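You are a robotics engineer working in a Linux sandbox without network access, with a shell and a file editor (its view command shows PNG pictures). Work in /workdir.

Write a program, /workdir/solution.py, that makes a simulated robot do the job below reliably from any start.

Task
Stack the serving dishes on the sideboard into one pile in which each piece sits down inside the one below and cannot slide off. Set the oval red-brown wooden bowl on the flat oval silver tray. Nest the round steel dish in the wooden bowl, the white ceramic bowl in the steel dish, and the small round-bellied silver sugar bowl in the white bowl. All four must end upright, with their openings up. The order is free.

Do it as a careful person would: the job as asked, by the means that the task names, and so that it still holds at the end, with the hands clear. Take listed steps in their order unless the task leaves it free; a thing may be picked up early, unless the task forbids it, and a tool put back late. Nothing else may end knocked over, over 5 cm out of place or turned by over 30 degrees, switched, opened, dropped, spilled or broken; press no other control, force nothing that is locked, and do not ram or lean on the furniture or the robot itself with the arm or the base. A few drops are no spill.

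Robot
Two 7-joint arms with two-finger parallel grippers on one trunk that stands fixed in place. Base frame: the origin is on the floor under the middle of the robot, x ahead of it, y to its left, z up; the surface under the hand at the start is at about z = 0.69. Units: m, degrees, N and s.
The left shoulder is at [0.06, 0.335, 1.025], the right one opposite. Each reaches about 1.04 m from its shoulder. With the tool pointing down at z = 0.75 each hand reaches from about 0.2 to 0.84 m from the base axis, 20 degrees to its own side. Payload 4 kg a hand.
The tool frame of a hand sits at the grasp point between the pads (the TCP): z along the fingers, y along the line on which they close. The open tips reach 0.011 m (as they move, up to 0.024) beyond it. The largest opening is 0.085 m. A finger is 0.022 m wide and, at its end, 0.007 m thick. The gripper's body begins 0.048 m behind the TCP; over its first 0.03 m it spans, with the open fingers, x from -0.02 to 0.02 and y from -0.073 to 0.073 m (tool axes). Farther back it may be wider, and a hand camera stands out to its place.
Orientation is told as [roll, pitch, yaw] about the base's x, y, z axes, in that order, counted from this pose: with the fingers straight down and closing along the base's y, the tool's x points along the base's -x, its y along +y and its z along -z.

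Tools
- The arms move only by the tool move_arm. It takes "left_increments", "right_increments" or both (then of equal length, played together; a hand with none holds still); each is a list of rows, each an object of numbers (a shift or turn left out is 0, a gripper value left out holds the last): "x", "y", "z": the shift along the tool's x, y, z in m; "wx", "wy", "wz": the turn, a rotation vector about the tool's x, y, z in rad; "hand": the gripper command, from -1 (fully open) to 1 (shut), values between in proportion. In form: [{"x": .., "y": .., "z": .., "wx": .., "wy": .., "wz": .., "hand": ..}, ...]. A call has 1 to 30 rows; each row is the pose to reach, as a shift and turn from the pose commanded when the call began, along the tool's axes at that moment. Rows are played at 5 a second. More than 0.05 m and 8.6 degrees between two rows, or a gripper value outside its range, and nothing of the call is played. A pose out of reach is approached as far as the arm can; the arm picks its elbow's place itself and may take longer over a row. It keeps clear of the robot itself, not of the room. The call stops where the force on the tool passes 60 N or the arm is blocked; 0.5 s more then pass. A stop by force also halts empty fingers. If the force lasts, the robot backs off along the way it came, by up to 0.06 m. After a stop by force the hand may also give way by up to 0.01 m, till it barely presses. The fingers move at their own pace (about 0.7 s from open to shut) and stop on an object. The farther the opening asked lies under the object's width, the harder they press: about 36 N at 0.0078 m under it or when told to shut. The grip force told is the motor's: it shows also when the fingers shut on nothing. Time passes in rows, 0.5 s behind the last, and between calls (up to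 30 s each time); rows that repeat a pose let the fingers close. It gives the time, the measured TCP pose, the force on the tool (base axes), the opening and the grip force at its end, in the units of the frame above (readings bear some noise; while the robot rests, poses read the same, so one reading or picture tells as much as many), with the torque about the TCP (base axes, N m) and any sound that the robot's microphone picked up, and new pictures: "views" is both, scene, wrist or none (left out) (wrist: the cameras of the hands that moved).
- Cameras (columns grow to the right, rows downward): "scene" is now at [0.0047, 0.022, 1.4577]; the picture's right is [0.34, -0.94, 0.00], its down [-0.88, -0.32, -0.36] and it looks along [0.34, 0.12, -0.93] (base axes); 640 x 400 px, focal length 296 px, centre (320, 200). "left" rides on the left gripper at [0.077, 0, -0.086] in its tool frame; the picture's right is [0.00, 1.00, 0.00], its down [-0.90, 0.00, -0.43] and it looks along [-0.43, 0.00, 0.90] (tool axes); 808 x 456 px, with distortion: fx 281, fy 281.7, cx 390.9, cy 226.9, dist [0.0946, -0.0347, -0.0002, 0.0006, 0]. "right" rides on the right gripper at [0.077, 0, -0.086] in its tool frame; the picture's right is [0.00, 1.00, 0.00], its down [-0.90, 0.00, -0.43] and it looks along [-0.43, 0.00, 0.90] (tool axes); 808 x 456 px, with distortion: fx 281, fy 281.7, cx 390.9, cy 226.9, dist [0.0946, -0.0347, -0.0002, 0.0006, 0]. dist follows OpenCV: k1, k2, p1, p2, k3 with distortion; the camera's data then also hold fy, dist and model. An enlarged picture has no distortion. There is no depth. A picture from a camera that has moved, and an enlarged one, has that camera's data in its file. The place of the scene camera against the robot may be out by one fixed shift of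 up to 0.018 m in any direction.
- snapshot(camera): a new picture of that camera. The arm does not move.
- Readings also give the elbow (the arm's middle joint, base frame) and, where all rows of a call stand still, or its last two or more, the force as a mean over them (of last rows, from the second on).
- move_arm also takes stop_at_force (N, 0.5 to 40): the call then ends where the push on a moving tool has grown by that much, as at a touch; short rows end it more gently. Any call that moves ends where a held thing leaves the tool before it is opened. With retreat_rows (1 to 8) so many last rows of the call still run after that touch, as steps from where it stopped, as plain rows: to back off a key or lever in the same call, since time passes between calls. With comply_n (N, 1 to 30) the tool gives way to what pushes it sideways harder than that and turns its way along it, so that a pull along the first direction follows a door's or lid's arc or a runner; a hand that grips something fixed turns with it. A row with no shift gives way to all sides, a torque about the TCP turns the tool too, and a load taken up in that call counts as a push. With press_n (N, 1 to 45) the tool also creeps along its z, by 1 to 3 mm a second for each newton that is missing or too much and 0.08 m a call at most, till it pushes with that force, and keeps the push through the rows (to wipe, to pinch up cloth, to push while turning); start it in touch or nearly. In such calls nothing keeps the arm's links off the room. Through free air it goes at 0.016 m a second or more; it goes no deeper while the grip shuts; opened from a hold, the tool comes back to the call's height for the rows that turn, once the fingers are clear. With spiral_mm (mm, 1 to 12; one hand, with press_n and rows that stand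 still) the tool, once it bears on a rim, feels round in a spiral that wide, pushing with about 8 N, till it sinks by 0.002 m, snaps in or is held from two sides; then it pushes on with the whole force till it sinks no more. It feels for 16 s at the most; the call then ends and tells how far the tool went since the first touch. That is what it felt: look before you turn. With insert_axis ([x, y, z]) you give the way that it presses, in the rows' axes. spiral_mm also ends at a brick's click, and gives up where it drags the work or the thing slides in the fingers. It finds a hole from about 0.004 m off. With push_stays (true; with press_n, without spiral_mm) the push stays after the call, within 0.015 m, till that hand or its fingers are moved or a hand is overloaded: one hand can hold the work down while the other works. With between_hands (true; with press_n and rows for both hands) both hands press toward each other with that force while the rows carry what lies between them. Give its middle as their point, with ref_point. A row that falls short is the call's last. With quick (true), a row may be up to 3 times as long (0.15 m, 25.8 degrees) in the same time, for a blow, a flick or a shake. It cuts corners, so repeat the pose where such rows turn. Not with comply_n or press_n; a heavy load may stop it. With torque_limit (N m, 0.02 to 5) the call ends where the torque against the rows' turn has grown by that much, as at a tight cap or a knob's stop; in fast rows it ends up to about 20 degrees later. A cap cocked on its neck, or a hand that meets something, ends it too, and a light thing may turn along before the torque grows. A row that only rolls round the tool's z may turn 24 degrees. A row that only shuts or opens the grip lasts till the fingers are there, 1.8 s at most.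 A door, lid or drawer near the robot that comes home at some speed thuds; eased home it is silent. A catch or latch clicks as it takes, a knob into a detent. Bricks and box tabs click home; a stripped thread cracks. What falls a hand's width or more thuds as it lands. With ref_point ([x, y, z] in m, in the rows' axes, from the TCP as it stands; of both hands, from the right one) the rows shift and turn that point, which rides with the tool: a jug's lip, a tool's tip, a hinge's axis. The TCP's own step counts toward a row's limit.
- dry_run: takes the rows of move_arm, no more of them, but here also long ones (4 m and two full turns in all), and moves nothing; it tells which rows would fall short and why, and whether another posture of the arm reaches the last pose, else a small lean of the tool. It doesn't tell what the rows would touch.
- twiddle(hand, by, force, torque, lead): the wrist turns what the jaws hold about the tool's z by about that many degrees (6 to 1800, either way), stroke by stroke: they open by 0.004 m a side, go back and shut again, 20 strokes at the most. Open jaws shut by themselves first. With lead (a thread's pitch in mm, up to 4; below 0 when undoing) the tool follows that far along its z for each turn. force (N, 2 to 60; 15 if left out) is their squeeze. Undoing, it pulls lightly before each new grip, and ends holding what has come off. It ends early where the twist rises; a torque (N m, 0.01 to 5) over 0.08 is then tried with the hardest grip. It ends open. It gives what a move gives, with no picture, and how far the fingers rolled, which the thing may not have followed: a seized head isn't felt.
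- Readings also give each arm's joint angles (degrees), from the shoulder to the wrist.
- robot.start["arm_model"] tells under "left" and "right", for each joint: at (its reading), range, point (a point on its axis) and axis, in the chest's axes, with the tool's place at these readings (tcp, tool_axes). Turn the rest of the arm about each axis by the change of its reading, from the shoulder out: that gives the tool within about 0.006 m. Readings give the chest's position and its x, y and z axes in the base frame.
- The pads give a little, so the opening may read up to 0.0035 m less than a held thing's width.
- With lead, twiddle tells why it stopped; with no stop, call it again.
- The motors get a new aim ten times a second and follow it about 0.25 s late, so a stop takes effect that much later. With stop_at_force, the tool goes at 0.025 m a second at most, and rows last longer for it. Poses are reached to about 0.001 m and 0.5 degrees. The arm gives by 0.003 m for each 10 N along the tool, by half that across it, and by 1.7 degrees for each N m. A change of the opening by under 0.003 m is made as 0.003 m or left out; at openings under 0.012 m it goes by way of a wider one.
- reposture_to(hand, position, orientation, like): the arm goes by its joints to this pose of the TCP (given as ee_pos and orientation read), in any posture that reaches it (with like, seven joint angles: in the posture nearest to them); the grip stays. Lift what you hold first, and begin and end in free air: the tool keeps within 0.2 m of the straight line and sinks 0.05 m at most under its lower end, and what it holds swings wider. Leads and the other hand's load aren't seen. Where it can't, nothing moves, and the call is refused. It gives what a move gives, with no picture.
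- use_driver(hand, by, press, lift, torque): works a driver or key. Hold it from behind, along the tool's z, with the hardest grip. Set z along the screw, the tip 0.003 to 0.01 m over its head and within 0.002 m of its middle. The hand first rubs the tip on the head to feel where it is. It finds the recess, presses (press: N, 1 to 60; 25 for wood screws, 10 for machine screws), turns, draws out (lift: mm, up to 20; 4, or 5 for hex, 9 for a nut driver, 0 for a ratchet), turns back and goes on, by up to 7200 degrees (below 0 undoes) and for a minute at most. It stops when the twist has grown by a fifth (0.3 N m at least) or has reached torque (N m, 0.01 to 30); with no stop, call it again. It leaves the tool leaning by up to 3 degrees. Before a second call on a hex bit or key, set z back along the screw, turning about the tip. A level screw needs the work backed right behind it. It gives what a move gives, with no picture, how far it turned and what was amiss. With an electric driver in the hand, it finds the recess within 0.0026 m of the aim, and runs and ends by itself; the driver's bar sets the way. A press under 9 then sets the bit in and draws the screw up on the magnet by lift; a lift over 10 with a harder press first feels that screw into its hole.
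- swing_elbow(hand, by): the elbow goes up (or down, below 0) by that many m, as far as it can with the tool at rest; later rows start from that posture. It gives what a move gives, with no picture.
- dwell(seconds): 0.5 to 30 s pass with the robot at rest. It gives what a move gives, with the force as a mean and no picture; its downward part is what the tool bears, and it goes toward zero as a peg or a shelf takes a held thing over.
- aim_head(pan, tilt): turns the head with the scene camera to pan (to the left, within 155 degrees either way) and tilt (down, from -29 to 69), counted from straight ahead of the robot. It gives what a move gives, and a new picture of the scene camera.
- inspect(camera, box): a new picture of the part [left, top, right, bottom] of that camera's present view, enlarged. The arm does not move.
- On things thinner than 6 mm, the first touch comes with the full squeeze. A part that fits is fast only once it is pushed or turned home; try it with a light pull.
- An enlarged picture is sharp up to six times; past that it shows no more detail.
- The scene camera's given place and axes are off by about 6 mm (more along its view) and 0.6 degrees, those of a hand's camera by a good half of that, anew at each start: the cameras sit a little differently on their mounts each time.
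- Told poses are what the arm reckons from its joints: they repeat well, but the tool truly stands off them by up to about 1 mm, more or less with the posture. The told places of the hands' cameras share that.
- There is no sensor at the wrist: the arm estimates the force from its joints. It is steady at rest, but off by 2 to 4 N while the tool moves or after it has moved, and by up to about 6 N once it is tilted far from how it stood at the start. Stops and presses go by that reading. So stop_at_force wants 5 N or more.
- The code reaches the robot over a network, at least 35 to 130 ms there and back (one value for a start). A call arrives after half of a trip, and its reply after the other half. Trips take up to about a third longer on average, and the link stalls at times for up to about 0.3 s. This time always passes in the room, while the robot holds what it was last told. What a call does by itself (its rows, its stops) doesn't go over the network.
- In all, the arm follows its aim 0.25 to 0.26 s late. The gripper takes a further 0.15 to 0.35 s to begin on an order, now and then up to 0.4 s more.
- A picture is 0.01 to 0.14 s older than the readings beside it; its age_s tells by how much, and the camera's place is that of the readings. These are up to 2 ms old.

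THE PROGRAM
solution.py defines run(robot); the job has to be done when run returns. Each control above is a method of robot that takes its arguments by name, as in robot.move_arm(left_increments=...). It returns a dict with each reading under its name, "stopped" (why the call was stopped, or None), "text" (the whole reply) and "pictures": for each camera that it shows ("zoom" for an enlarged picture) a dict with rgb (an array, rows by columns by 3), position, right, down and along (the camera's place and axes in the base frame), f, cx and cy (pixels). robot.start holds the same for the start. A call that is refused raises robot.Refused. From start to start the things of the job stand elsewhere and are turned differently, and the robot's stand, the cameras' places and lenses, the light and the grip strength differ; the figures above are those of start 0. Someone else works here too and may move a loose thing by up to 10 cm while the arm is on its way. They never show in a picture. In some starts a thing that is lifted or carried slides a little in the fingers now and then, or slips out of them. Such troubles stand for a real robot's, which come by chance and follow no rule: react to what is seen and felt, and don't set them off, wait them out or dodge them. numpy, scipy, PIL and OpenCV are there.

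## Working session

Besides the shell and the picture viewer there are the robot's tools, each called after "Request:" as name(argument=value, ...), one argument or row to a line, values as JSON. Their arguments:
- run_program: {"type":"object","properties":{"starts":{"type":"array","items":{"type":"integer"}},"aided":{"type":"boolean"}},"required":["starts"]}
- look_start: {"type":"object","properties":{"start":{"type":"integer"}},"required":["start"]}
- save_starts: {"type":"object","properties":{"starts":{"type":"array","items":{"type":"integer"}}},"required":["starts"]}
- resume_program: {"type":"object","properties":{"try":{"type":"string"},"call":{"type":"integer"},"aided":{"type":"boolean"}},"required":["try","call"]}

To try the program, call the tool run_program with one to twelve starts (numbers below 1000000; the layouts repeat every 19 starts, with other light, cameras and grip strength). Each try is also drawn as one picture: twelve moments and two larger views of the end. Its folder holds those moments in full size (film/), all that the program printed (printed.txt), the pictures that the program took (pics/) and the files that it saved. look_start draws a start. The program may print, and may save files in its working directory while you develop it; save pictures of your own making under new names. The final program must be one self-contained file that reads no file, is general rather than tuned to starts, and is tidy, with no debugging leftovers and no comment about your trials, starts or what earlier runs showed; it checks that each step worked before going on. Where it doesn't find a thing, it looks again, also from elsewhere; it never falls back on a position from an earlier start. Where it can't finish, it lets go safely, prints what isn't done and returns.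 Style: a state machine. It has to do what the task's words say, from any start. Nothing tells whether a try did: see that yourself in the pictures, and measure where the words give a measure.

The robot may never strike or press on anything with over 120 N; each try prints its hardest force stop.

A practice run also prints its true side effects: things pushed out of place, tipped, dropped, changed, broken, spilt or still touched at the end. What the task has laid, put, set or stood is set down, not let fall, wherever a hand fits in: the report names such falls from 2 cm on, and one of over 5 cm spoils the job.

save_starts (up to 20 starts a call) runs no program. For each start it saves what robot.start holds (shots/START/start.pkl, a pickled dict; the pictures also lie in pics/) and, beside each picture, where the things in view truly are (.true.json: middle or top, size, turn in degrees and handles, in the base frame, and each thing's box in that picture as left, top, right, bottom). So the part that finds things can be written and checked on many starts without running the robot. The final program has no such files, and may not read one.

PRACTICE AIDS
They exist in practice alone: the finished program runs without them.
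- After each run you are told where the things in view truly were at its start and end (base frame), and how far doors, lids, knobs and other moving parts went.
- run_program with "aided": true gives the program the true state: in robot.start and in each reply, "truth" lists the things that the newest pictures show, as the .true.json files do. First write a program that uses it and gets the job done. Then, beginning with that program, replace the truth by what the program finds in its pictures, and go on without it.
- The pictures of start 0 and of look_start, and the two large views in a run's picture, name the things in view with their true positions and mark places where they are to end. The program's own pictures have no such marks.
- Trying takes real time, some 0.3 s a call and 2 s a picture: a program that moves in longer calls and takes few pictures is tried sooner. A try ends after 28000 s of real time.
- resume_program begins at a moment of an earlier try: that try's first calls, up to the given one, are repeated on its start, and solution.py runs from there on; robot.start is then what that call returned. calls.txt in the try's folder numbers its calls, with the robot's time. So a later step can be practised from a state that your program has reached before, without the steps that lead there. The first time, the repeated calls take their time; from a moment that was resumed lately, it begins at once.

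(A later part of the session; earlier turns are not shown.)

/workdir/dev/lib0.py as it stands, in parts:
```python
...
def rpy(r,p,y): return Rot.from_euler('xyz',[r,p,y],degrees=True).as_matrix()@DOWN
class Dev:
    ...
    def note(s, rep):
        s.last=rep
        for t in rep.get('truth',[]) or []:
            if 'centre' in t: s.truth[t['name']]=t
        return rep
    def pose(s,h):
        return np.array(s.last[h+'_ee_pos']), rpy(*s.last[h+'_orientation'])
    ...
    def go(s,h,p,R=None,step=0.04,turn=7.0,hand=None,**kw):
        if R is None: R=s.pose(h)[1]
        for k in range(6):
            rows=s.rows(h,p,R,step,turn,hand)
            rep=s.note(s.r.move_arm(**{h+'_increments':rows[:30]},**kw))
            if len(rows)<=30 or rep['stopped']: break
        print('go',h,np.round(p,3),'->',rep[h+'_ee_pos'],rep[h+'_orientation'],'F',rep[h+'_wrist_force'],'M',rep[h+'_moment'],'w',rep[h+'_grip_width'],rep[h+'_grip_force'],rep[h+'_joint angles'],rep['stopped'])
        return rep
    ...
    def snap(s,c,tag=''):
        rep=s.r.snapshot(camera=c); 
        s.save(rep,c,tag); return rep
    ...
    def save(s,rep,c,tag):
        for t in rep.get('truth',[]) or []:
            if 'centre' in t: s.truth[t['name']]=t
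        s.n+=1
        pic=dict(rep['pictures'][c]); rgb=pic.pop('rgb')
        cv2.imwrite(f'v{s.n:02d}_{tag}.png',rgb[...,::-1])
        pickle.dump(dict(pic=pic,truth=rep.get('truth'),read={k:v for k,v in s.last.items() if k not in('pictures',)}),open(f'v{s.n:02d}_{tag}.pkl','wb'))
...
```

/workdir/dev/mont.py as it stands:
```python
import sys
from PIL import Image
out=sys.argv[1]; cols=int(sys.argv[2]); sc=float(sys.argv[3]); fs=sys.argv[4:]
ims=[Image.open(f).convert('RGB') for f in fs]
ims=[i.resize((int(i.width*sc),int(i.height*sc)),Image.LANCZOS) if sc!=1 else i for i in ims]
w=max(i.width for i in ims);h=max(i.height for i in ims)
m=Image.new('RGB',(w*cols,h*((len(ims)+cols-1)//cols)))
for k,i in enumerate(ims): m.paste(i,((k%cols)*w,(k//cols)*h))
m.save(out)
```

Request:
run_program(
  starts=[0],
  aided=true,
)

```text
start 0: the program ran to its end; ended at 146 s after 138 calls; force stops 0; side effects: napkin stand was pushed out of place; lantern was pushed out of place; picture: runs/004_start0/film.png
truly, at the start (base frame, m): wooden bowl middle [0.444, 0.001, 0.719], turned -98.0 degrees; silver tray middle [0.431, 0.326, 0.695], turned -92.0 degrees; steel parts dish middle [0.375, -0.277, 0.711], turned -81.0 degrees; wooden bowl top [0.444, 0.001, 0.698], turned -98.0 degrees; water bowl middle [0.622, -0.306, 0.719], turned 88.0 degrees; parts dish top [0.375, -0.277, 0.704], turned -81.0 degrees; silver sugar bowl middle [0.415, 0.549, 0.729], turned -150.0 degrees; water bowl top [0.622, -0.306, 0.695], turned 88.0 degrees; top left small parts cabinet drawer middle [0.609, -0.525, 0.938], slid to 0.0 (shut 0.0, open 0.125); second left small parts cabinet drawer middle [0.609, -0.525, 0.865], slid to 0.0 (shut 0.0, open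 0.125); sealed napkin carton middle [0.588, 0.235, 0.764], turned -87.0 degrees; pepper shaker middle [0.602, -0.181, 0.734], turned -90.0 degrees; third left small parts cabinet drawer middle [0.609, -0.525, 0.792], slid to 0.0 (shut 0.0, open 0.125); candle lantern middle [0.65, 0.003, 0.792], turned -86.0 degrees; napkin stand middle [0.588, 0.24, 0.767], turned -87.0 degrees; pillar candle middle [0.65, 0.003, 0.751], turned -90.0 degrees
truly, at the end (base frame, m): wooden bowl middle [0.426, 0.323, 0.722], turned -92.0 degrees; silver tray middle [0.431, 0.326, 0.695], turned -92.0 degrees; steel parts dish middle [0.426, 0.321, 0.738], turned -79.0 degrees; wooden bowl top [0.426, 0.323, 0.701], turned -92.0 degrees; water bowl middle [0.426, 0.322, 0.761], turned 180.0 degrees; parts dish top [0.426, 0.321, 0.731], turned -79.0 degrees; silver sugar bowl middle [0.418, 0.313, 0.776], turned -150.0 degrees; water bowl top [0.426, 0.321, 0.737], turned 180.0 degrees; top left small parts cabinet drawer middle [0.609, -0.525, 0.938], slid to 0.0 (shut 0.0, open 0.125); loudspeaker middle [0.599, 0.515, 0.825], turned -93.0 degrees; second left small parts cabinet drawer middle [0.609, -0.525, 0.865], slid to 0.0 (shut 0.0, open 0.125); speaker volume knob middle [0.505, 0.55, 0.736], turned to 0.0 degrees (shut 0.0, open 270.0); pepper shaker middle [0.602, -0.181, 0.734], turned -90.0 degrees; third left small parts cabinet drawer middle [0.609, -0.525, 0.792], slid to 0.0 (shut 0.0, open 0.125); salt shaker middle [0.614, -0.131, 0.734], turned -90.0 degrees; sealed napkin carton middle [0.6, 0.302, 0.764], turned -76.0 degrees
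truly, parts that move: top left small parts cabinet drawer slides from 0 (shut) to 125 (open) mm: 0 at the start, 0 to 0 on the way, 0 at the end; second left small parts cabinet drawer slides from 0 (shut) to 125 (open) mm: 0 at the start, 0 to 0 on the way, 0 at the end; third left small parts cabinet drawer slides from 0 (shut) to 125 (open) mm: 0 at the start, 0 to 0 on the way, 0 at the end; speaker volume knob turns from 0 (shut) to 270 (open) degrees: 0 at the start, 0 to 0 on the way, 0 at the end; second second small parts cabinet drawer slides from 0 (shut) to 125 (open) mm: 0 at the start, 0 to 0 on the way, 0 at the end; top second small parts cabinet drawer slides from 0 (shut) to 125 (open) mm: 0 at the start, 0 to 0 on the way, 0 at the end; top sideboard drawer slides from 0 (shut) to 300 (open) mm: 0 at the start, 0 to 0 on the way, 0 at the end; window end sideboard door turns from 0 (shut) to 100 (open) degrees: 0 at the start, 0 to 0 on the way, 0 at the end
by as much as was asked; the commanded pose now lies on the row's line, as far along as the tool got
-- down L [-0.1, -0.7, -0.9] [0.16, 0.08, 0.11] R [1.1, 1.5, 0.0] [-0.19, 0.29, -0.09]
      wooden bowl [0.426, 0.323, 0.722] -92.0 tilt 0 [0.693, 0.751]
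      silver tray [0.431, 0.326, 0.695] -92.0 tilt 0 [0.69, 0.701]
      steel parts dish [0.426, 0.321, 0.738] -79.0 tilt 3 [0.714, 0.763]
      water bowl [0.426, 0.322, 0.761] 180.0 tilt 3 [0.728, 0.794]
      silver sugar bowl [0.417, 0.314, 0.776] -150.0 tilt 4 [0.735, 0.818]
grip left 0.085 -> [0.4261, 0.3221, 0.8205] [-0.2, 0.1, 29.8] F [-0.2, -0.6, 0.9] M [0.14, 0.07, 0.11] w 0.0848 0.0 None
-- open L [-0.2, -0.6, 0.9] [0.13, 0.08, 0.1] R [1.1, 1.5, -0.1] [-0.19, 0.31, -0.09]
      wooden bowl [0.426, 0.323, 0.722] -92.0 tilt 0 [0.693, 0.751]
      silver tray [0.431, 0.326, 0.695] -92.0 tilt 0 [0.69, 0.701]
      steel parts dish [0.426, 0.321, 0.738] -79.0 tilt 3 [0.714, 0.763]
      water bowl [0.426, 0.322, 0.761] 180.0 tilt 3 [0.728, 0.794]
      silver sugar bowl [0.418, 0.313, 0.776] -150.0 tilt 3 [0.734, 0.817]
go left [0.426 0.322 0.88 ] -> [0.4257, 0.3219, 0.8808] [-0.2, 0.0, 29.9] F [-0.3, 0.5, 0.0] M [0.14, -0.01, 0.1] w 0.0848 0.1 [-43.3, 38.2, -66.4, 114.3, 42.6, 56.6, 105.8] None
go left [0.426 0.322 0.921] -> [0.4256, 0.3222, 0.9215] [-0.2, 0.0, 29.8] F [-0.7, 0.4, -0.3] M [-0.05, -0.16, -0.15] w 0.0848 0.1 [-46.7, 34.9, -71.0, 110.7, 37.6, 62.1, 109.9] None
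-- free L [-1.0, 0.0, -0.7] [0.01, -0.2, -0.12] R [1.0, 1.4, 0.0] [-0.2, 0.29, -0.1]
      wooden bowl [0.426, 0.323, 0.722] -92.0 tilt 0 [0.693, 0.751]
      silver tray [0.431, 0.326, 0.695] -92.0 tilt 0 [0.69, 0.701]
      steel parts dish [0.426, 0.321, 0.738] -79.0 tilt 3 [0.714, 0.763]
      water bowl [0.426, 0.322, 0.761] 180.0 tilt 3 [0.728, 0.794]
      silver sugar bowl [0.418, 0.313, 0.776] -150.0 tilt 3 [0.734, 0.817]
go left [0.35 0.45 1.  ] -> [0.3501, 0.4499, 1.0] [-0.4, 0.0, 29.8] F [-0.3, -0.7, -0.5] M [0.14, 0.07, -0.1] w 0.0848 0.1 [-87.3, 30.4, -92.8, 109.9, 31.4, 74.0, 134.8] None
-- end L [0.0, -0.9, -0.1] [0.15, 0.1, -0.1] R [0.8, 1.2, 0.2] [-0.21, 0.3, -0.17]
      wooden bowl [0.426, 0.323, 0.722] -92.0 tilt 0 [0.693, 0.751]
      silver tray [0.431, 0.326, 0.695] -92.0 tilt 0 [0.69, 0.701]
      steel parts dish [0.426, 0.321, 0.738] -79.0 tilt 3 [0.714, 0.763]
      water bowl [0.426, 0.322, 0.761] 180.0 tilt 3 [0.728, 0.794]
      silver sugar bowl [0.418, 0.313, 0.776] -150.0 tilt 3 [0.734, 0.817]
```

```bash
cd /workdir/runs/004_start0; python3 - <<'E'
prev={}
for l in open('printed.txt'):
    l=l.rstrip()
    if l.startswith('      '):
        k=l.split('[')[0]
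        if prev.get(k)==l: continue
        prev[k]=l
    if l.startswith('--'): l=l.split(' L ')[0]+' R'+l.split(' R')[1]
    print(l[:260])
E
```

```text
go left [0.4  0.55 1.05] -> [0.4, 0.5486, 1.0504] [0.1, 0.0, 0.0] F [-1.6, 0.2, 1.0] M [0.12, -0.2, -0.06] w 0.0853 0.1 [-81.2, 37.5, -86.2, 88.5, 37.5, 88.8, 175.2] None
go right [ 0.4 -0.3  1. ] -> [0.3996, -0.3005, 1.0002] [0.0, -0.1, -0.1] F [-0.2, 1.8, -0.6] M [-0.11, -0.03, -0.09] w 0.0853 0.1 [-51.1, 21.6, -73.9, 105.8, 22.3, 69.3, 150.0] None
go right [0.37  0.011 0.9  ] -> [0.37, 0.0124, 0.9003] [14.9, -0.1, -98.1] F [1.1, 1.4, -1.1] M [-0.08, 0.12, -0.03] w 0.0452 0.1 [46.5, 26.9, -14.3, 104.1, 28.0, 47.3, 4.2] None
go right [0.357 0.013 0.8  ] -> [0.3565, 0.0124, 0.799] [14.9, -0.1, -98.0] F [1.1, 1.6, -1.2] M [-0.11, 0.09, -0.04] w 0.0452 0.1 [52.9, 36.6, -7.6, 111.4, 36.7, 31.6, -8.1] None
-- before R [1.1, 1.9, -0.9] [-0.13, 0.06, -0.08]
      wooden bowl [0.444, 0.001, 0.719] -98.0 tilt 0 [0.69, 0.748]
      silver tray [0.431, 0.326, 0.695] -92.0 tilt 0 [0.69, 0.701]
      steel parts dish [0.375, -0.277, 0.711] -81.0 tilt 0 [0.69, 0.732]
      water bowl [0.622, -0.306, 0.719] 88.0 tilt 0 [0.69, 0.749]
      silver sugar bowl [0.415, 0.549, 0.729] -150.0 tilt 0 [0.69, 0.767]
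go right [0.37  0.011 0.752] -> [0.37, 0.0121, 0.7515] [14.9, 0.0, -97.9] F [0.8, 2.4, 0.1] M [-0.3, 0.23, -0.08] w 0.0452 0.0 [54.3, 42.9, -3.3, 111.4, 40.4, 24.6, -11.3] None
grip right 0.0 -> [0.3706, 0.0122, 0.7534] [15.7, 0.0, -98.0] F [0.0, 2.2, 1.9] M [-0.43, -0.19, -0.22] w 0.0052 33.3 None
-- gripped R [0.0, 2.1, 1.9] [-0.43, -0.2, -0.21]
      wooden bowl [0.445, 0.001, 0.72] -98.0 tilt 1 [0.689, 0.75]
go right [0.37  0.011 0.802] -> [0.3702, 0.0114, 0.8] [14.0, -0.1, -98.0] F [1.9, 2.6, -4.8] M [-0.2, 0.54, -0.35] w 0.0047 34.3 [49.7, 37.1, -9.1, 109.7, 35.5, 32.4, -4.8] None
-- lifted R [2.1, 2.2, -4.3] [-0.15, 0.56, -0.3]
      wooden bowl [0.443, 0.001, 0.762] -98.0 tilt 4 [0.727, 0.797]
go right [0.356 0.329 0.802] -> [0.3559, 0.3282, 0.8023] [15.2, 0.1, -92.2] F [-0.1, 2.0, -4.4] M [-0.29, 0.13, -0.03] w 0.0047 33.8 [68.3, 69.0, -13.6, 36.1, 28.6, 73.2, 7.1] None
-- over R [-0.1, 2.0, -4.7] [-0.29, 0.13, -0.03]
      wooden bowl [0.43, 0.325, 0.765] -92.0 tilt 3 [0.731, 0.799]
go right [0.356 0.329 0.775] -> [0.3562, 0.3288, 0.7751] [15.0, 0.0, -91.9] F [-1.0, 1.3, -3.6] M [-0.06, 0.1, -0.03] w 0.0047 33.7 [68.2, 70.9, -13.4, 36.8, 28.8, 70.8, 6.7] None
-- near R [0.0, 1.7, -3.7] [-0.12, 0.26, -0.06]
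      wooden bowl [0.43, 0.326, 0.738] -92.0 tilt 4 [0.704, 0.772]
go right [0.356 0.329 0.725] -> [0.3559, 0.3285, 0.7594] [15.6, -0.1, -91.9] F [0.4, 1.4, -3.4] M [-0.14, 0.29, -0.25] w 0.0047 33.6 [68.6, 71.8, -12.7, 37.8, 29.2, 69.0, 5.7] stopped in row 7 (right hand): the force on the tool changed by as much as was asked
-- down R [1.2, 2.0, -3.5] [-0.13, 0.39, -0.22]
      wooden bowl [0.431, 0.326, 0.724] -92.0 tilt 3 [0.691, 0.757]
grip right 0.03 -> [0.3562, 0.3286, 0.7599] [14.9, -0.1, -91.9] F [1.0, 2.3, -0.7] M [-0.18, 0.33, -0.31] w 0.0299 0.1 None
-- open R [1.0, 2.4, -0.8] [-0.19, 0.32, -0.31]
      wooden bowl [0.429, 0.326, 0.722] -92.0 tilt 0 [0.693, 0.751]
go right [0.341 0.329 0.818] -> [0.3401, 0.3289, 0.8175] [14.9, -0.1, -91.9] F [1.6, 2.0, -1.7] M [-0.05, 0.35, -0.21] w 0.0299 0.0 [69.5, 67.6, -13.4, 36.5, 27.9, 74.7, 6.7] None
go right [0.34  0.329 0.858] -> [0.34, 0.3288, 0.8572] [14.8, -0.1, -91.9] F [-0.7, 2.5, -1.2] M [-0.2, -0.05, -0.2] w 0.0299 0.2 [69.7, 65.7, -13.5, 33.2, 27.3, 79.5, 8.5] None
-- free R [-1.1, 2.2, -1.3] [-0.13, -0.09, -0.18]
go right [0.35 0.1  0.92] -> [0.3506, 0.0996, 0.9197] [14.9, 0.0, -91.9] F [-0.7, 2.3, -2.0] M [-0.3, -0.26, -0.19] w 0.0299 0.1 [53.9, 31.9, -15.4, 91.0, 27.0, 55.5, 6.4] None
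go right [ 0.38 -0.3   0.92] -> [0.3803, -0.2999, 0.921] [0.4, 0.1, 0.2] F [0.9, 1.6, -1.0] M [-0.1, 0.14, -0.12] w 0.0299 0.0 [-47.9, 28.5, -72.2, 117.9, 32.3, 57.1, 139.3] None
go right [ 0.372 -0.35   0.9  ] -> [0.3726, -0.3507, 0.9004] [12.5, -0.3, -2.0] F [-1.4, 2.2, -0.7] M [-0.28, -0.14, -0.13] w 0.04 0.0 [-68.3, 37.5, -77.2, 120.7, 31.1, 51.9, 152.9] None
go right [ 0.372 -0.362  0.783] -> [0.3717, -0.3608, 0.7823] [13.1, 0.1, -2.0] F [0.8, 0.2, -0.3] M [0.05, 0.21, -0.14] w 0.04 0.0 [-56.3, 47.7, -56.0, 127.6, 49.5, 33.6, 143.8] None
-- before R [1.1, 0.8, -0.1] [-0.04, 0.21, -0.16]
go right [ 0.372 -0.35   0.734] -> [0.3722, -0.3506, 0.7336] [13.0, 0.1, -2.0] F [-0.3, 0.6, 0.3] M [0.01, 0.03, -0.04] w 0.04 0.1 [-47.5, 51.2, -44.4, 129.3, 59.8, 23.8, 134.9] None
grip right 0.0 -> [0.3724, -0.3493, 0.7351] [14.1, 0.0, -2.2] F [0.8, 1.2, 3.8] M [0.73, 0.09, -0.13] w 0.0039 32.3 None
-- gripped R [0.8, 1.2, 4.0] [0.74, 0.1, -0.14]
      steel parts dish [0.374, -0.278, 0.711] -79.0 tilt 0 [0.69, 0.733]
go right [ 0.372 -0.35   0.824] -> [0.3721, -0.3506, 0.8228] [11.7, 0.4, -1.9] F [0.9, 0.9, -2.4] M [-0.26, 0.26, -0.04] w 0.0029 30.8 [-58.1, 43.2, -63.3, 126.2, 43.1, 40.0, 144.9] None
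-- lifted R [1.0, 1.7, -3.0] [-0.38, 0.26, -0.04]
      steel parts dish [0.373, -0.282, 0.79] -79.0 tilt 8 [0.757, 0.823]
go right [0.426 0.253 0.824] -> [0.4266, 0.2523, 0.8241] [13.4, 0.1, -1.9] F [-0.4, 1.7, -1.8] M [-0.43, -0.07, -0.11] w 0.0029 31.9 [36.6, 63.2, -45.9, 60.0, 39.5, 58.8, 101.8] None
-- over R [0.0, 2.6, -3.2] [-0.53, 0.05, -0.18]
      steel parts dish [0.428, 0.323, 0.786] -79.0 tilt 7 [0.754, 0.818]
go right [0.426 0.253 0.794] -> [0.4261, 0.2527, 0.794] [13.0, 0.1, -1.9] F [0.0, 1.0, -1.6] M [-0.22, 0.1, -0.05] w 0.0029 31.2 [37.0, 65.3, -44.7, 60.7, 40.4, 56.1, 101.3] None
-- near R [0.2, 1.0, -1.5] [-0.24, 0.11, -0.05]
      steel parts dish [0.427, 0.323, 0.756] -79.0 tilt 7 [0.724, 0.788]
go right [0.426 0.253 0.744] -> [0.4278, 0.2524, 0.7749] [13.6, 0.4, -2.2] F [0.5, 0.1, -0.3] M [-0.23, 0.2, -0.2] w 0.0029 31.0 [36.6, 66.7, -44.1, 61.7, 40.8, 53.5, 101.0] stopped in row 7 (right hand): the force on the tool changed by as much as was asked; 
-- down R [2.0, 1.5, -1.6] [-0.26, 0.25, -0.26]
      wooden bowl [0.428, 0.325, 0.722] -92.0 tilt 0 [0.693, 0.752]
      steel parts dish [0.428, 0.324, 0.739] -80.0 tilt 6 [0.709, 0.769]
grip right 0.022 -> [0.4269, 0.253, 0.7743] [13.1, 0.2, -2.3] F [0.1, 0.3, -0.6] M [-0.06, 0.18, -0.15] w 0.0221 0.1 None
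-- open R [0.1, 0.3, -0.6] [-0.07, 0.19, -0.15]
      wooden bowl [0.428, 0.326, 0.722] -92.0 tilt 0 [0.693, 0.751]
      steel parts dish [0.428, 0.324, 0.739] -80.0 tilt 5 [0.709, 0.768]
go right [0.427 0.239 0.833] -> [0.4259, 0.2387, 0.8328] [13.1, 0.1, -2.4] F [0.5, 1.6, -0.1] M [-0.1, 0.13, -0.27] w 0.0221 0.1 [35.2, 61.2, -45.7, 62.6, 38.6, 58.4, 101.5] None
go right [0.426 0.239 0.873] -> [0.4259, 0.2396, 0.8737] [13.1, 0.1, -2.3] F [0.3, 1.8, -0.6] M [-0.16, 0.03, -0.13] w 0.0221 0.1 [35.5, 58.7, -46.9, 59.9, 36.9, 63.1, 102.7] None
-- free R [0.3, 1.7, -0.6] [-0.16, 0.03, -0.13]
go right [0.35 0.1  0.92] -> [0.3508, 0.0994, 0.9202] [13.2, 0.1, -2.4] F [0.2, 2.1, 0.0] M [-0.15, 0.03, -0.21] w 0.0221 0.0 [18.7, 39.1, -53.3, 94.2, 32.1, 51.2, 97.5] None
go right [ 0.4  -0.3   0.92] -> [0.4022, -0.3003, 0.9213] [0.3, 0.1, -89.8] F [-0.4, 2.9, -2.3] M [-0.4, 0.04, -0.11] w 0.0221 0.0 [-22.3, 17.1, -33.5, 115.3, 12.1, 50.6, 72.5] None
go right [ 0.545 -0.306  0.9  ] -> [0.5444, -0.3054, 0.8988] [7.7, -0.2, -89.9] F [0.2, 2.3, -0.9] M [-0.35, 0.21, -0.08] w 0.04 0.0 [-16.6, 31.0, -29.3, 99.3, 21.8, 47.3, 67.9] None
go right [ 0.538 -0.306  0.805] -> [0.538, -0.3057, 0.8053] [8.1, -0.1, -89.9] F [0.2, 3.1, -1.5] M [-0.39, -0.01, -0.26] w 0.04 0.1 [-12.2, 38.7, -22.6, 106.7, 28.8, 31.7, 61.3] None
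-- before R [0.2, 3.2, -1.4] [-0.39, -0.01, -0.26]
go right [ 0.545 -0.306  0.756] -> [0.5454, -0.306, 0.7558] [8.1, -0.1, -89.9] F [0.3, 2.3, 0.1] M [-0.3, -0.02, -0.24] w 0.04 0.0 [-9.2, 44.5, -18.2, 106.7, 32.1, 25.4, 58.5] None
grip right 0.0 -> [0.5459, -0.3061, 0.7574] [8.8, 0.1, -90.1] F [2.5, 1.3, 1.5] M [-0.23, -0.47, -0.39] w 0.0036 31.4 None
-- gripped R [1.9, 2.2, 2.7] [-0.2, -0.4, -0.29]
      water bowl [0.621, -0.303, 0.72] 90.0 tilt 1 [0.689, 0.75]
go right [ 0.545 -0.306  0.886] -> [0.5459, -0.3065, 0.8846] [7.0, 0.0, -90.0] F [0.0, 2.3, -2.8] M [-0.23, 0.24, -0.18] w 0.0029 31.1 [-16.5, 32.8, -29.0, 99.3, 22.5, 46.4, 67.5] None
-- lifted R [0.5, 2.4, -2.4] [-0.26, 0.3, -0.21]
      water bowl [0.618, -0.303, 0.84] 90.0 tilt 6 [0.802, 0.878]
go right [0.428 0.247 0.886] -> [0.4278, 0.2469, 0.8851] [7.8, -0.6, 0.0] F [1.1, 0.6, -3.8] M [-0.18, 0.25, -0.06] w 0.0029 31.4 [40.9, 61.2, -45.7, 48.6, 37.6, 74.3, 106.7] None
-- over R [1.0, 0.4, -3.1] [-0.09, 0.2, -0.09]
      water bowl [0.425, 0.319, 0.842] -180.0 tilt 5 [0.805, 0.879]
go right [0.428 0.247 0.805] -> [0.4298, 0.2479, 0.8067] [8.3, -0.2, -0.2] F [1.3, 1.3, 0.0] M [0.0, -0.08, -0.22] w 0.0029 31.1 [39.5, 66.3, -45.0, 53.8, 40.5, 65.4, 104.5] None
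-- near R [2.1, 0.9, 1.4] [0.06, -0.07, -0.28]
      steel parts dish [0.428, 0.325, 0.738] -80.0 tilt 2 [0.714, 0.763]
      water bowl [0.428, 0.321, 0.765] 180.0 tilt 4 [0.73, 0.8]
go right [0.428 0.247 0.755] -> [0.4286, 0.2493, 0.801] [9.2, -0.1, -0.4] F [1.6, 4.1, -1.0] M [-0.03, 0.16, -0.32] w 0.0031 31.3 [39.0, 66.3, -44.9, 55.3, 40.6, 63.3, 103.9] stopped in row 4 (right hand): the force on the tool changed by as much as was asked;
-- down R [0.3, 4.4, 0.1] [-0.12, 0.17, -0.23]
      wooden bowl [0.426, 0.323, 0.722] -92.0 tilt 0 [0.693, 0.751]
      steel parts dish [0.426, 0.321, 0.738] -79.0 tilt 2 [0.714, 0.763]
      water bowl [0.426, 0.322, 0.761] 180.0 tilt 3 [0.728, 0.795]
grip right 0.022 -> [0.429, 0.2474, 0.8014] [9.1, 0.0, 0.0] F [1.0, 2.3, -0.7] M [-0.22, 0.27, -0.06] w 0.0221 0.1 None
-- open R [1.0, 2.2, -0.7] [-0.21, 0.27, -0.06]
      steel parts dish [0.426, 0.321, 0.739] -79.0 tilt 3 [0.714, 0.763]
      water bowl [0.426, 0.322, 0.761] 180.0 tilt 3 [0.728, 0.794]
go right [0.429 0.238 0.861] -> [0.4284, 0.2386, 0.8597] [8.2, -0.2, -0.1] F [0.0, 0.5, -2.4] M [0.01, 0.13, -0.18] w 0.0221 0.0 [38.8, 61.8, -46.0, 53.2, 38.3, 70.1, 105.6] None
go right [0.428 0.239 0.9  ] -> [0.4277, 0.239, 0.8995] [8.1, -0.2, 0.0] F [0.5, 1.2, -3.1] M [-0.03, 0.19, -0.15] w 0.0221 0.0 [39.5, 59.7, -46.6, 49.7, 37.0, 74.9, 107.0] None
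-- free R [0.5, 1.1, -2.9] [-0.02, 0.19, -0.15]
go right [0.35 0.1  0.95] -> [0.3499, 0.1004, 0.9507] [8.2, -0.3, -0.1] F [0.1, 1.8, -1.7] M [-0.11, 0.16, -0.08] w 0.0221 0.0 [21.8, 39.3, -54.5, 86.4, 31.8, 63.3, 99.5] None
go right [ 0.4  -0.3   0.95] -> [0.4006, -0.3001, 0.9514] [0.0, 0.2, 0.4] F [1.0, 2.7, -0.3] M [-0.41, 0.26, -0.08] w 0.0221 0.1 [-45.7, 25.5, -68.7, 111.3, 27.0, 62.0, 146.0] None
go left [0.425 0.555 0.9  ] -> [0.4248, 0.5569, 0.901] [0.1, 0.2, 30.1] F [-0.3, -1.0, 1.0] M [0.25, -0.17, -0.09] w 0.0853 0.0 [-72.9, 45.6, -69.8, 100.7, 46.2, 68.3, 139.2] None
go left [0.425 0.555 0.819] -> [0.4262, 0.5539, 0.8179] [-0.1, 0.0, 30.0] F [-0.8, -0.1, 1.1] M [0.15, -0.07, -0.07] w 0.0853 0.1 [-69.2, 52.3, -62.7, 106.4, 55.3, 58.5, 132.3] None
-- before R [1.3, 2.6, -0.9] [-0.37, 0.3, -0.04]
go left [0.425 0.555 0.769] -> [0.4252, 0.5548, 0.7693] [-0.1, 0.0, 30.0] F [-0.5, -0.3, 1.4] M [0.19, -0.07, 0.01] w 0.0853 0.1 [-66.8, 56.3, -57.4, 108.2, 61.0, 53.1, 128.5] None
grip left 0.0 -> [0.4252, 0.5554, 0.7694] [0.0, 0.0, 29.8] F [-0.4, -1.1, 1.3] M [0.3, -0.05, -0.01] w 0.0728 35.6 None
-- gripped R [1.3, 2.6, -1.0] [-0.37, 0.29, -0.04]
go left [0.425 0.555 0.909] -> [0.4251, 0.5549, 0.9097] [0.0, 0.0, 29.8] F [-0.2, -0.1, -2.1] M [0.15, -0.15, -0.13] w 0.0728 35.2 [-73.2, 44.8, -70.6, 100.4, 45.4, 69.0, 139.9] None
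-- lifted R [1.0, 1.7, -0.5] [-0.24, 0.27, -0.11]
      silver sugar bowl [0.415, 0.549, 0.868] -150.0 tilt 0 [0.83, 0.907]
go left [0.426 0.322 0.909] -> [0.4266, 0.3217, 0.9084] [0.2, -0.2, 30.3] F [-0.2, 0.0, -1.1] M [0.14, -0.04, -0.08] w 0.0728 35.4 [-45.2, 36.3, -69.8, 111.7, 39.8, 61.0, 107.2] None
-- over R [1.0, 1.6, -0.4] [-0.24, 0.28, -0.11]
      silver sugar bowl [0.416, 0.316, 0.867] -149.0 tilt 0 [0.829, 0.906]
go left [0.426 0.322 0.832] -> [0.4263, 0.3215, 0.8317] [-0.2, 0.1, 29.8] F [-0.3, -0.5, -0.3] M [0.19, -0.09, -0.07] w 0.0728 35.5 [-39.1, 42.7, -60.4, 117.6, 49.7, 50.2, 100.1] None
-- near R [1.0, 1.7, -0.4] [-0.23, 0.27, -0.1]
      silver sugar bowl [0.417, 0.313, 0.788] -150.0 tilt 4 [0.746, 0.83]
go left [0.426 0.322 0.782] -> [0.4265, 0.321, 0.8204] [-0.2, 0.1, 29.8] F [-0.3, -0.5, 1.1] M [0.16, 0.11, 0.09] w 0.0728 35.6 [-38.0, 43.7, -58.7, 118.2, 51.4, 48.7, 98.7] stopped in row 5 (left hand): the force on the tool changed by as much as was asked; t
-- down R [1.1, 1.5, 0.0] [-0.19, 0.29, -0.09]
      steel parts dish [0.426, 0.321, 0.738] -79.0 tilt 3 [0.714, 0.763]
      silver sugar bowl [0.417, 0.314, 0.776] -150.0 tilt 4 [0.735, 0.818]
grip left 0.085 -> [0.4261, 0.3221, 0.8205] [-0.2, 0.1, 29.8] F [-0.2, -0.6, 0.9] M [0.14, 0.07, 0.11] w 0.0848 0.0 None
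-- open R [1.1, 1.5, -0.1] [-0.19, 0.31, -0.09]
      silver sugar bowl [0.418, 0.313, 0.776] -150.0 tilt 3 [0.734, 0.817]
go left [0.426 0.322 0.88 ] -> [0.4257, 0.3219, 0.8808] [-0.2, 0.0, 29.9] F [-0.3, 0.5, 0.0] M [0.14, -0.01, 0.1] w 0.0848 0.1 [-43.3, 38.2, -66.4, 114.3, 42.6, 56.6, 105.8] None
go left [0.426 0.322 0.921] -> [0.4256, 0.3222, 0.9215] [-0.2, 0.0, 29.8] F [-0.7, 0.4, -0.3] M [-0.05, -0.16, -0.15] w 0.0848 0.1 [-46.7, 34.9, -71.0, 110.7, 37.6, 62.1, 109.9] None
-- free R [1.0, 1.4, 0.0] [-0.2, 0.29, -0.1]
go left [0.35 0.45 1.  ] -> [0.3501, 0.4499, 1.0] [-0.4, 0.0, 29.8] F [-0.3, -0.7, -0.5] M [0.14, 0.07, -0.1] w 0.0848 0.1 [-87.3, 30.4, -92.8, 109.9, 31.4, 74.0, 134.8] None
-- end R [0.8, 1.2, 0.2] [-0.21, 0.3, -0.17]
```

View /workdir/runs/004_start0/film.png

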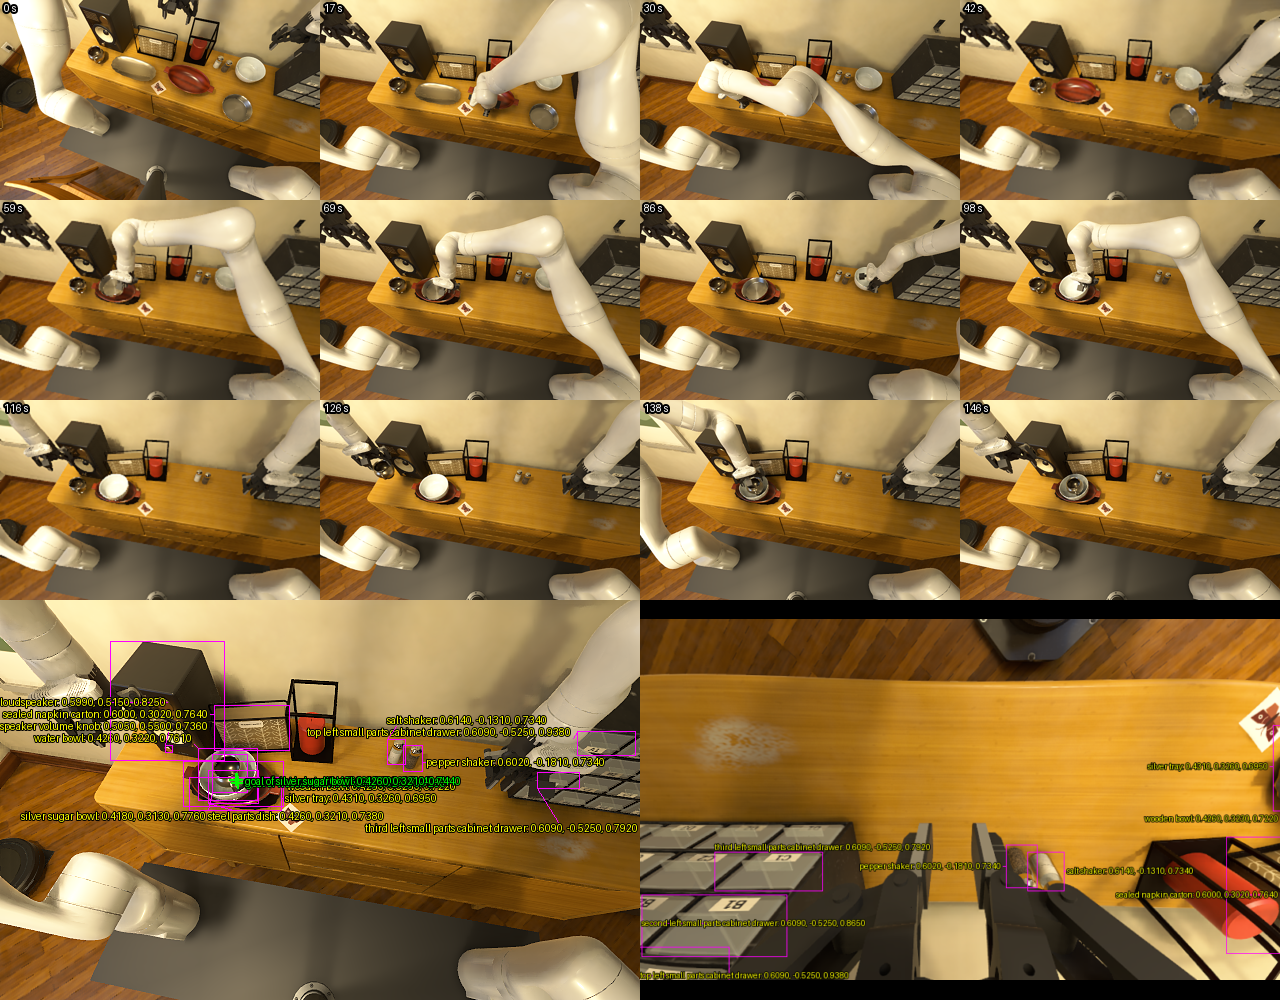

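```bash
cd /workdir/runs/004_start0; ls pics | head -8; ls *.png; python3 ../../dev/mont.py /workdir/dev/a.png 3 0.66 v0[2-4]*png v0[6-8]*png v1[0-2]*png v1[3]*png v1[56]*png
```

```text
000_left.json
000_left.png
000_right.json
000_right.png
000_scene.json
000_scene.png
002_scene.json
002_scene.png
film.png
v01_pre.png
v02_held.png
v03_down.png
v04_free.png
v05_pre.png
v06_held.png
v07_down.png
v08_free.png
v09_pre.png
v10_held.png
v11_down.png
v12_free.png
v13_pre.png
v14_held.png
v15_down.png
v16_free.png
v17_end.png
```

View /workdir/dev/a.png

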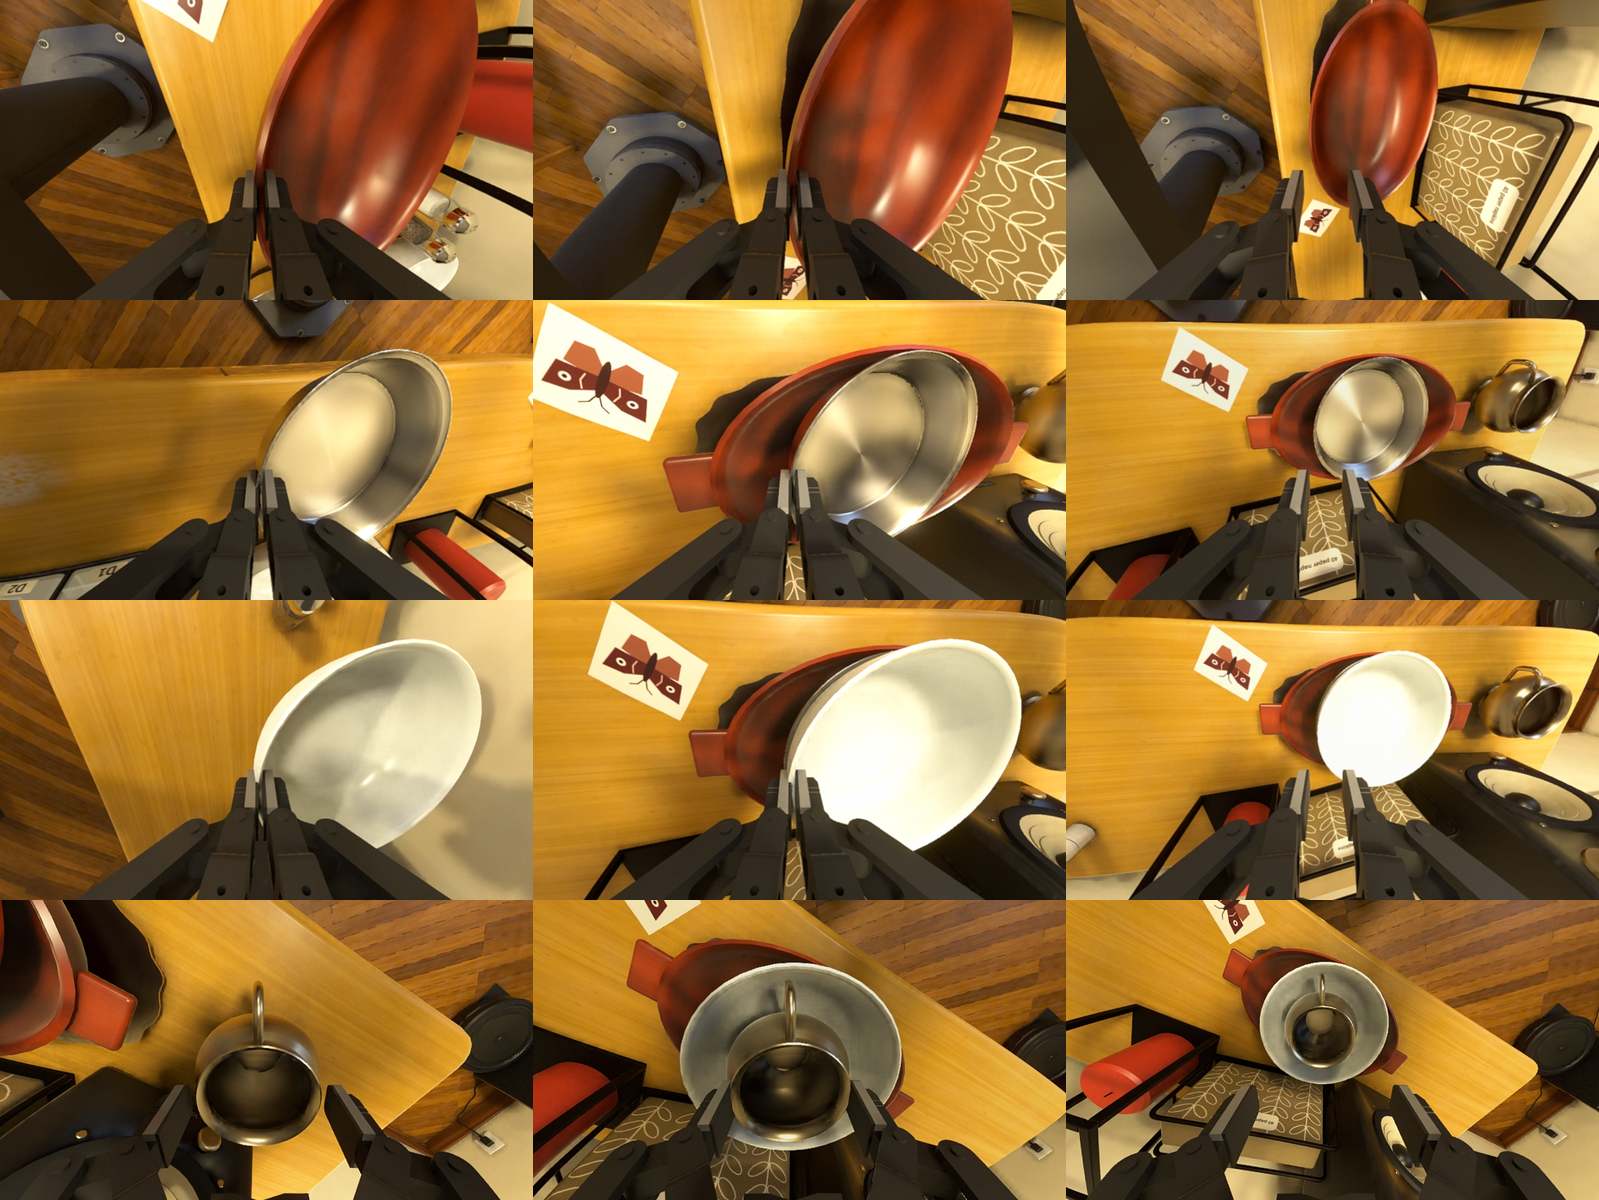

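```bash
cd /workdir && cat > dev/e4.py <<'E'
NAMES=['silver tray','wooden bowl','steel parts dish','water bowl','silver sugar bowl']
def run(robot):
    d=Dev(robot)
    pr=print
    T=lambda n: np.array(d.truth[n]['centre'])
    for h in('left','right'):
        p,R=d.pose(h); d.go(h,[p[0]-0.02,p[1],1.10])
    d.go('left',[0.34,0.50,1.10],rpy(0,-5,15))
    d.go('right',[0.34,-0.45,1.10],rpy(0,-5,-15))
    d.snap('left','surveyL'); d.snap('right','surveyR')
    rep=d.note(robot.aim_head(pan=0,tilt=62)); d.save(rep,'scene','scene')
    print('t',rep['t'],{n:list(T(n)) for n in NAMES if n in d.truth})
E
cat dev/lib0.py dev/e4.py > solution.py
```

```text
(no output)
```

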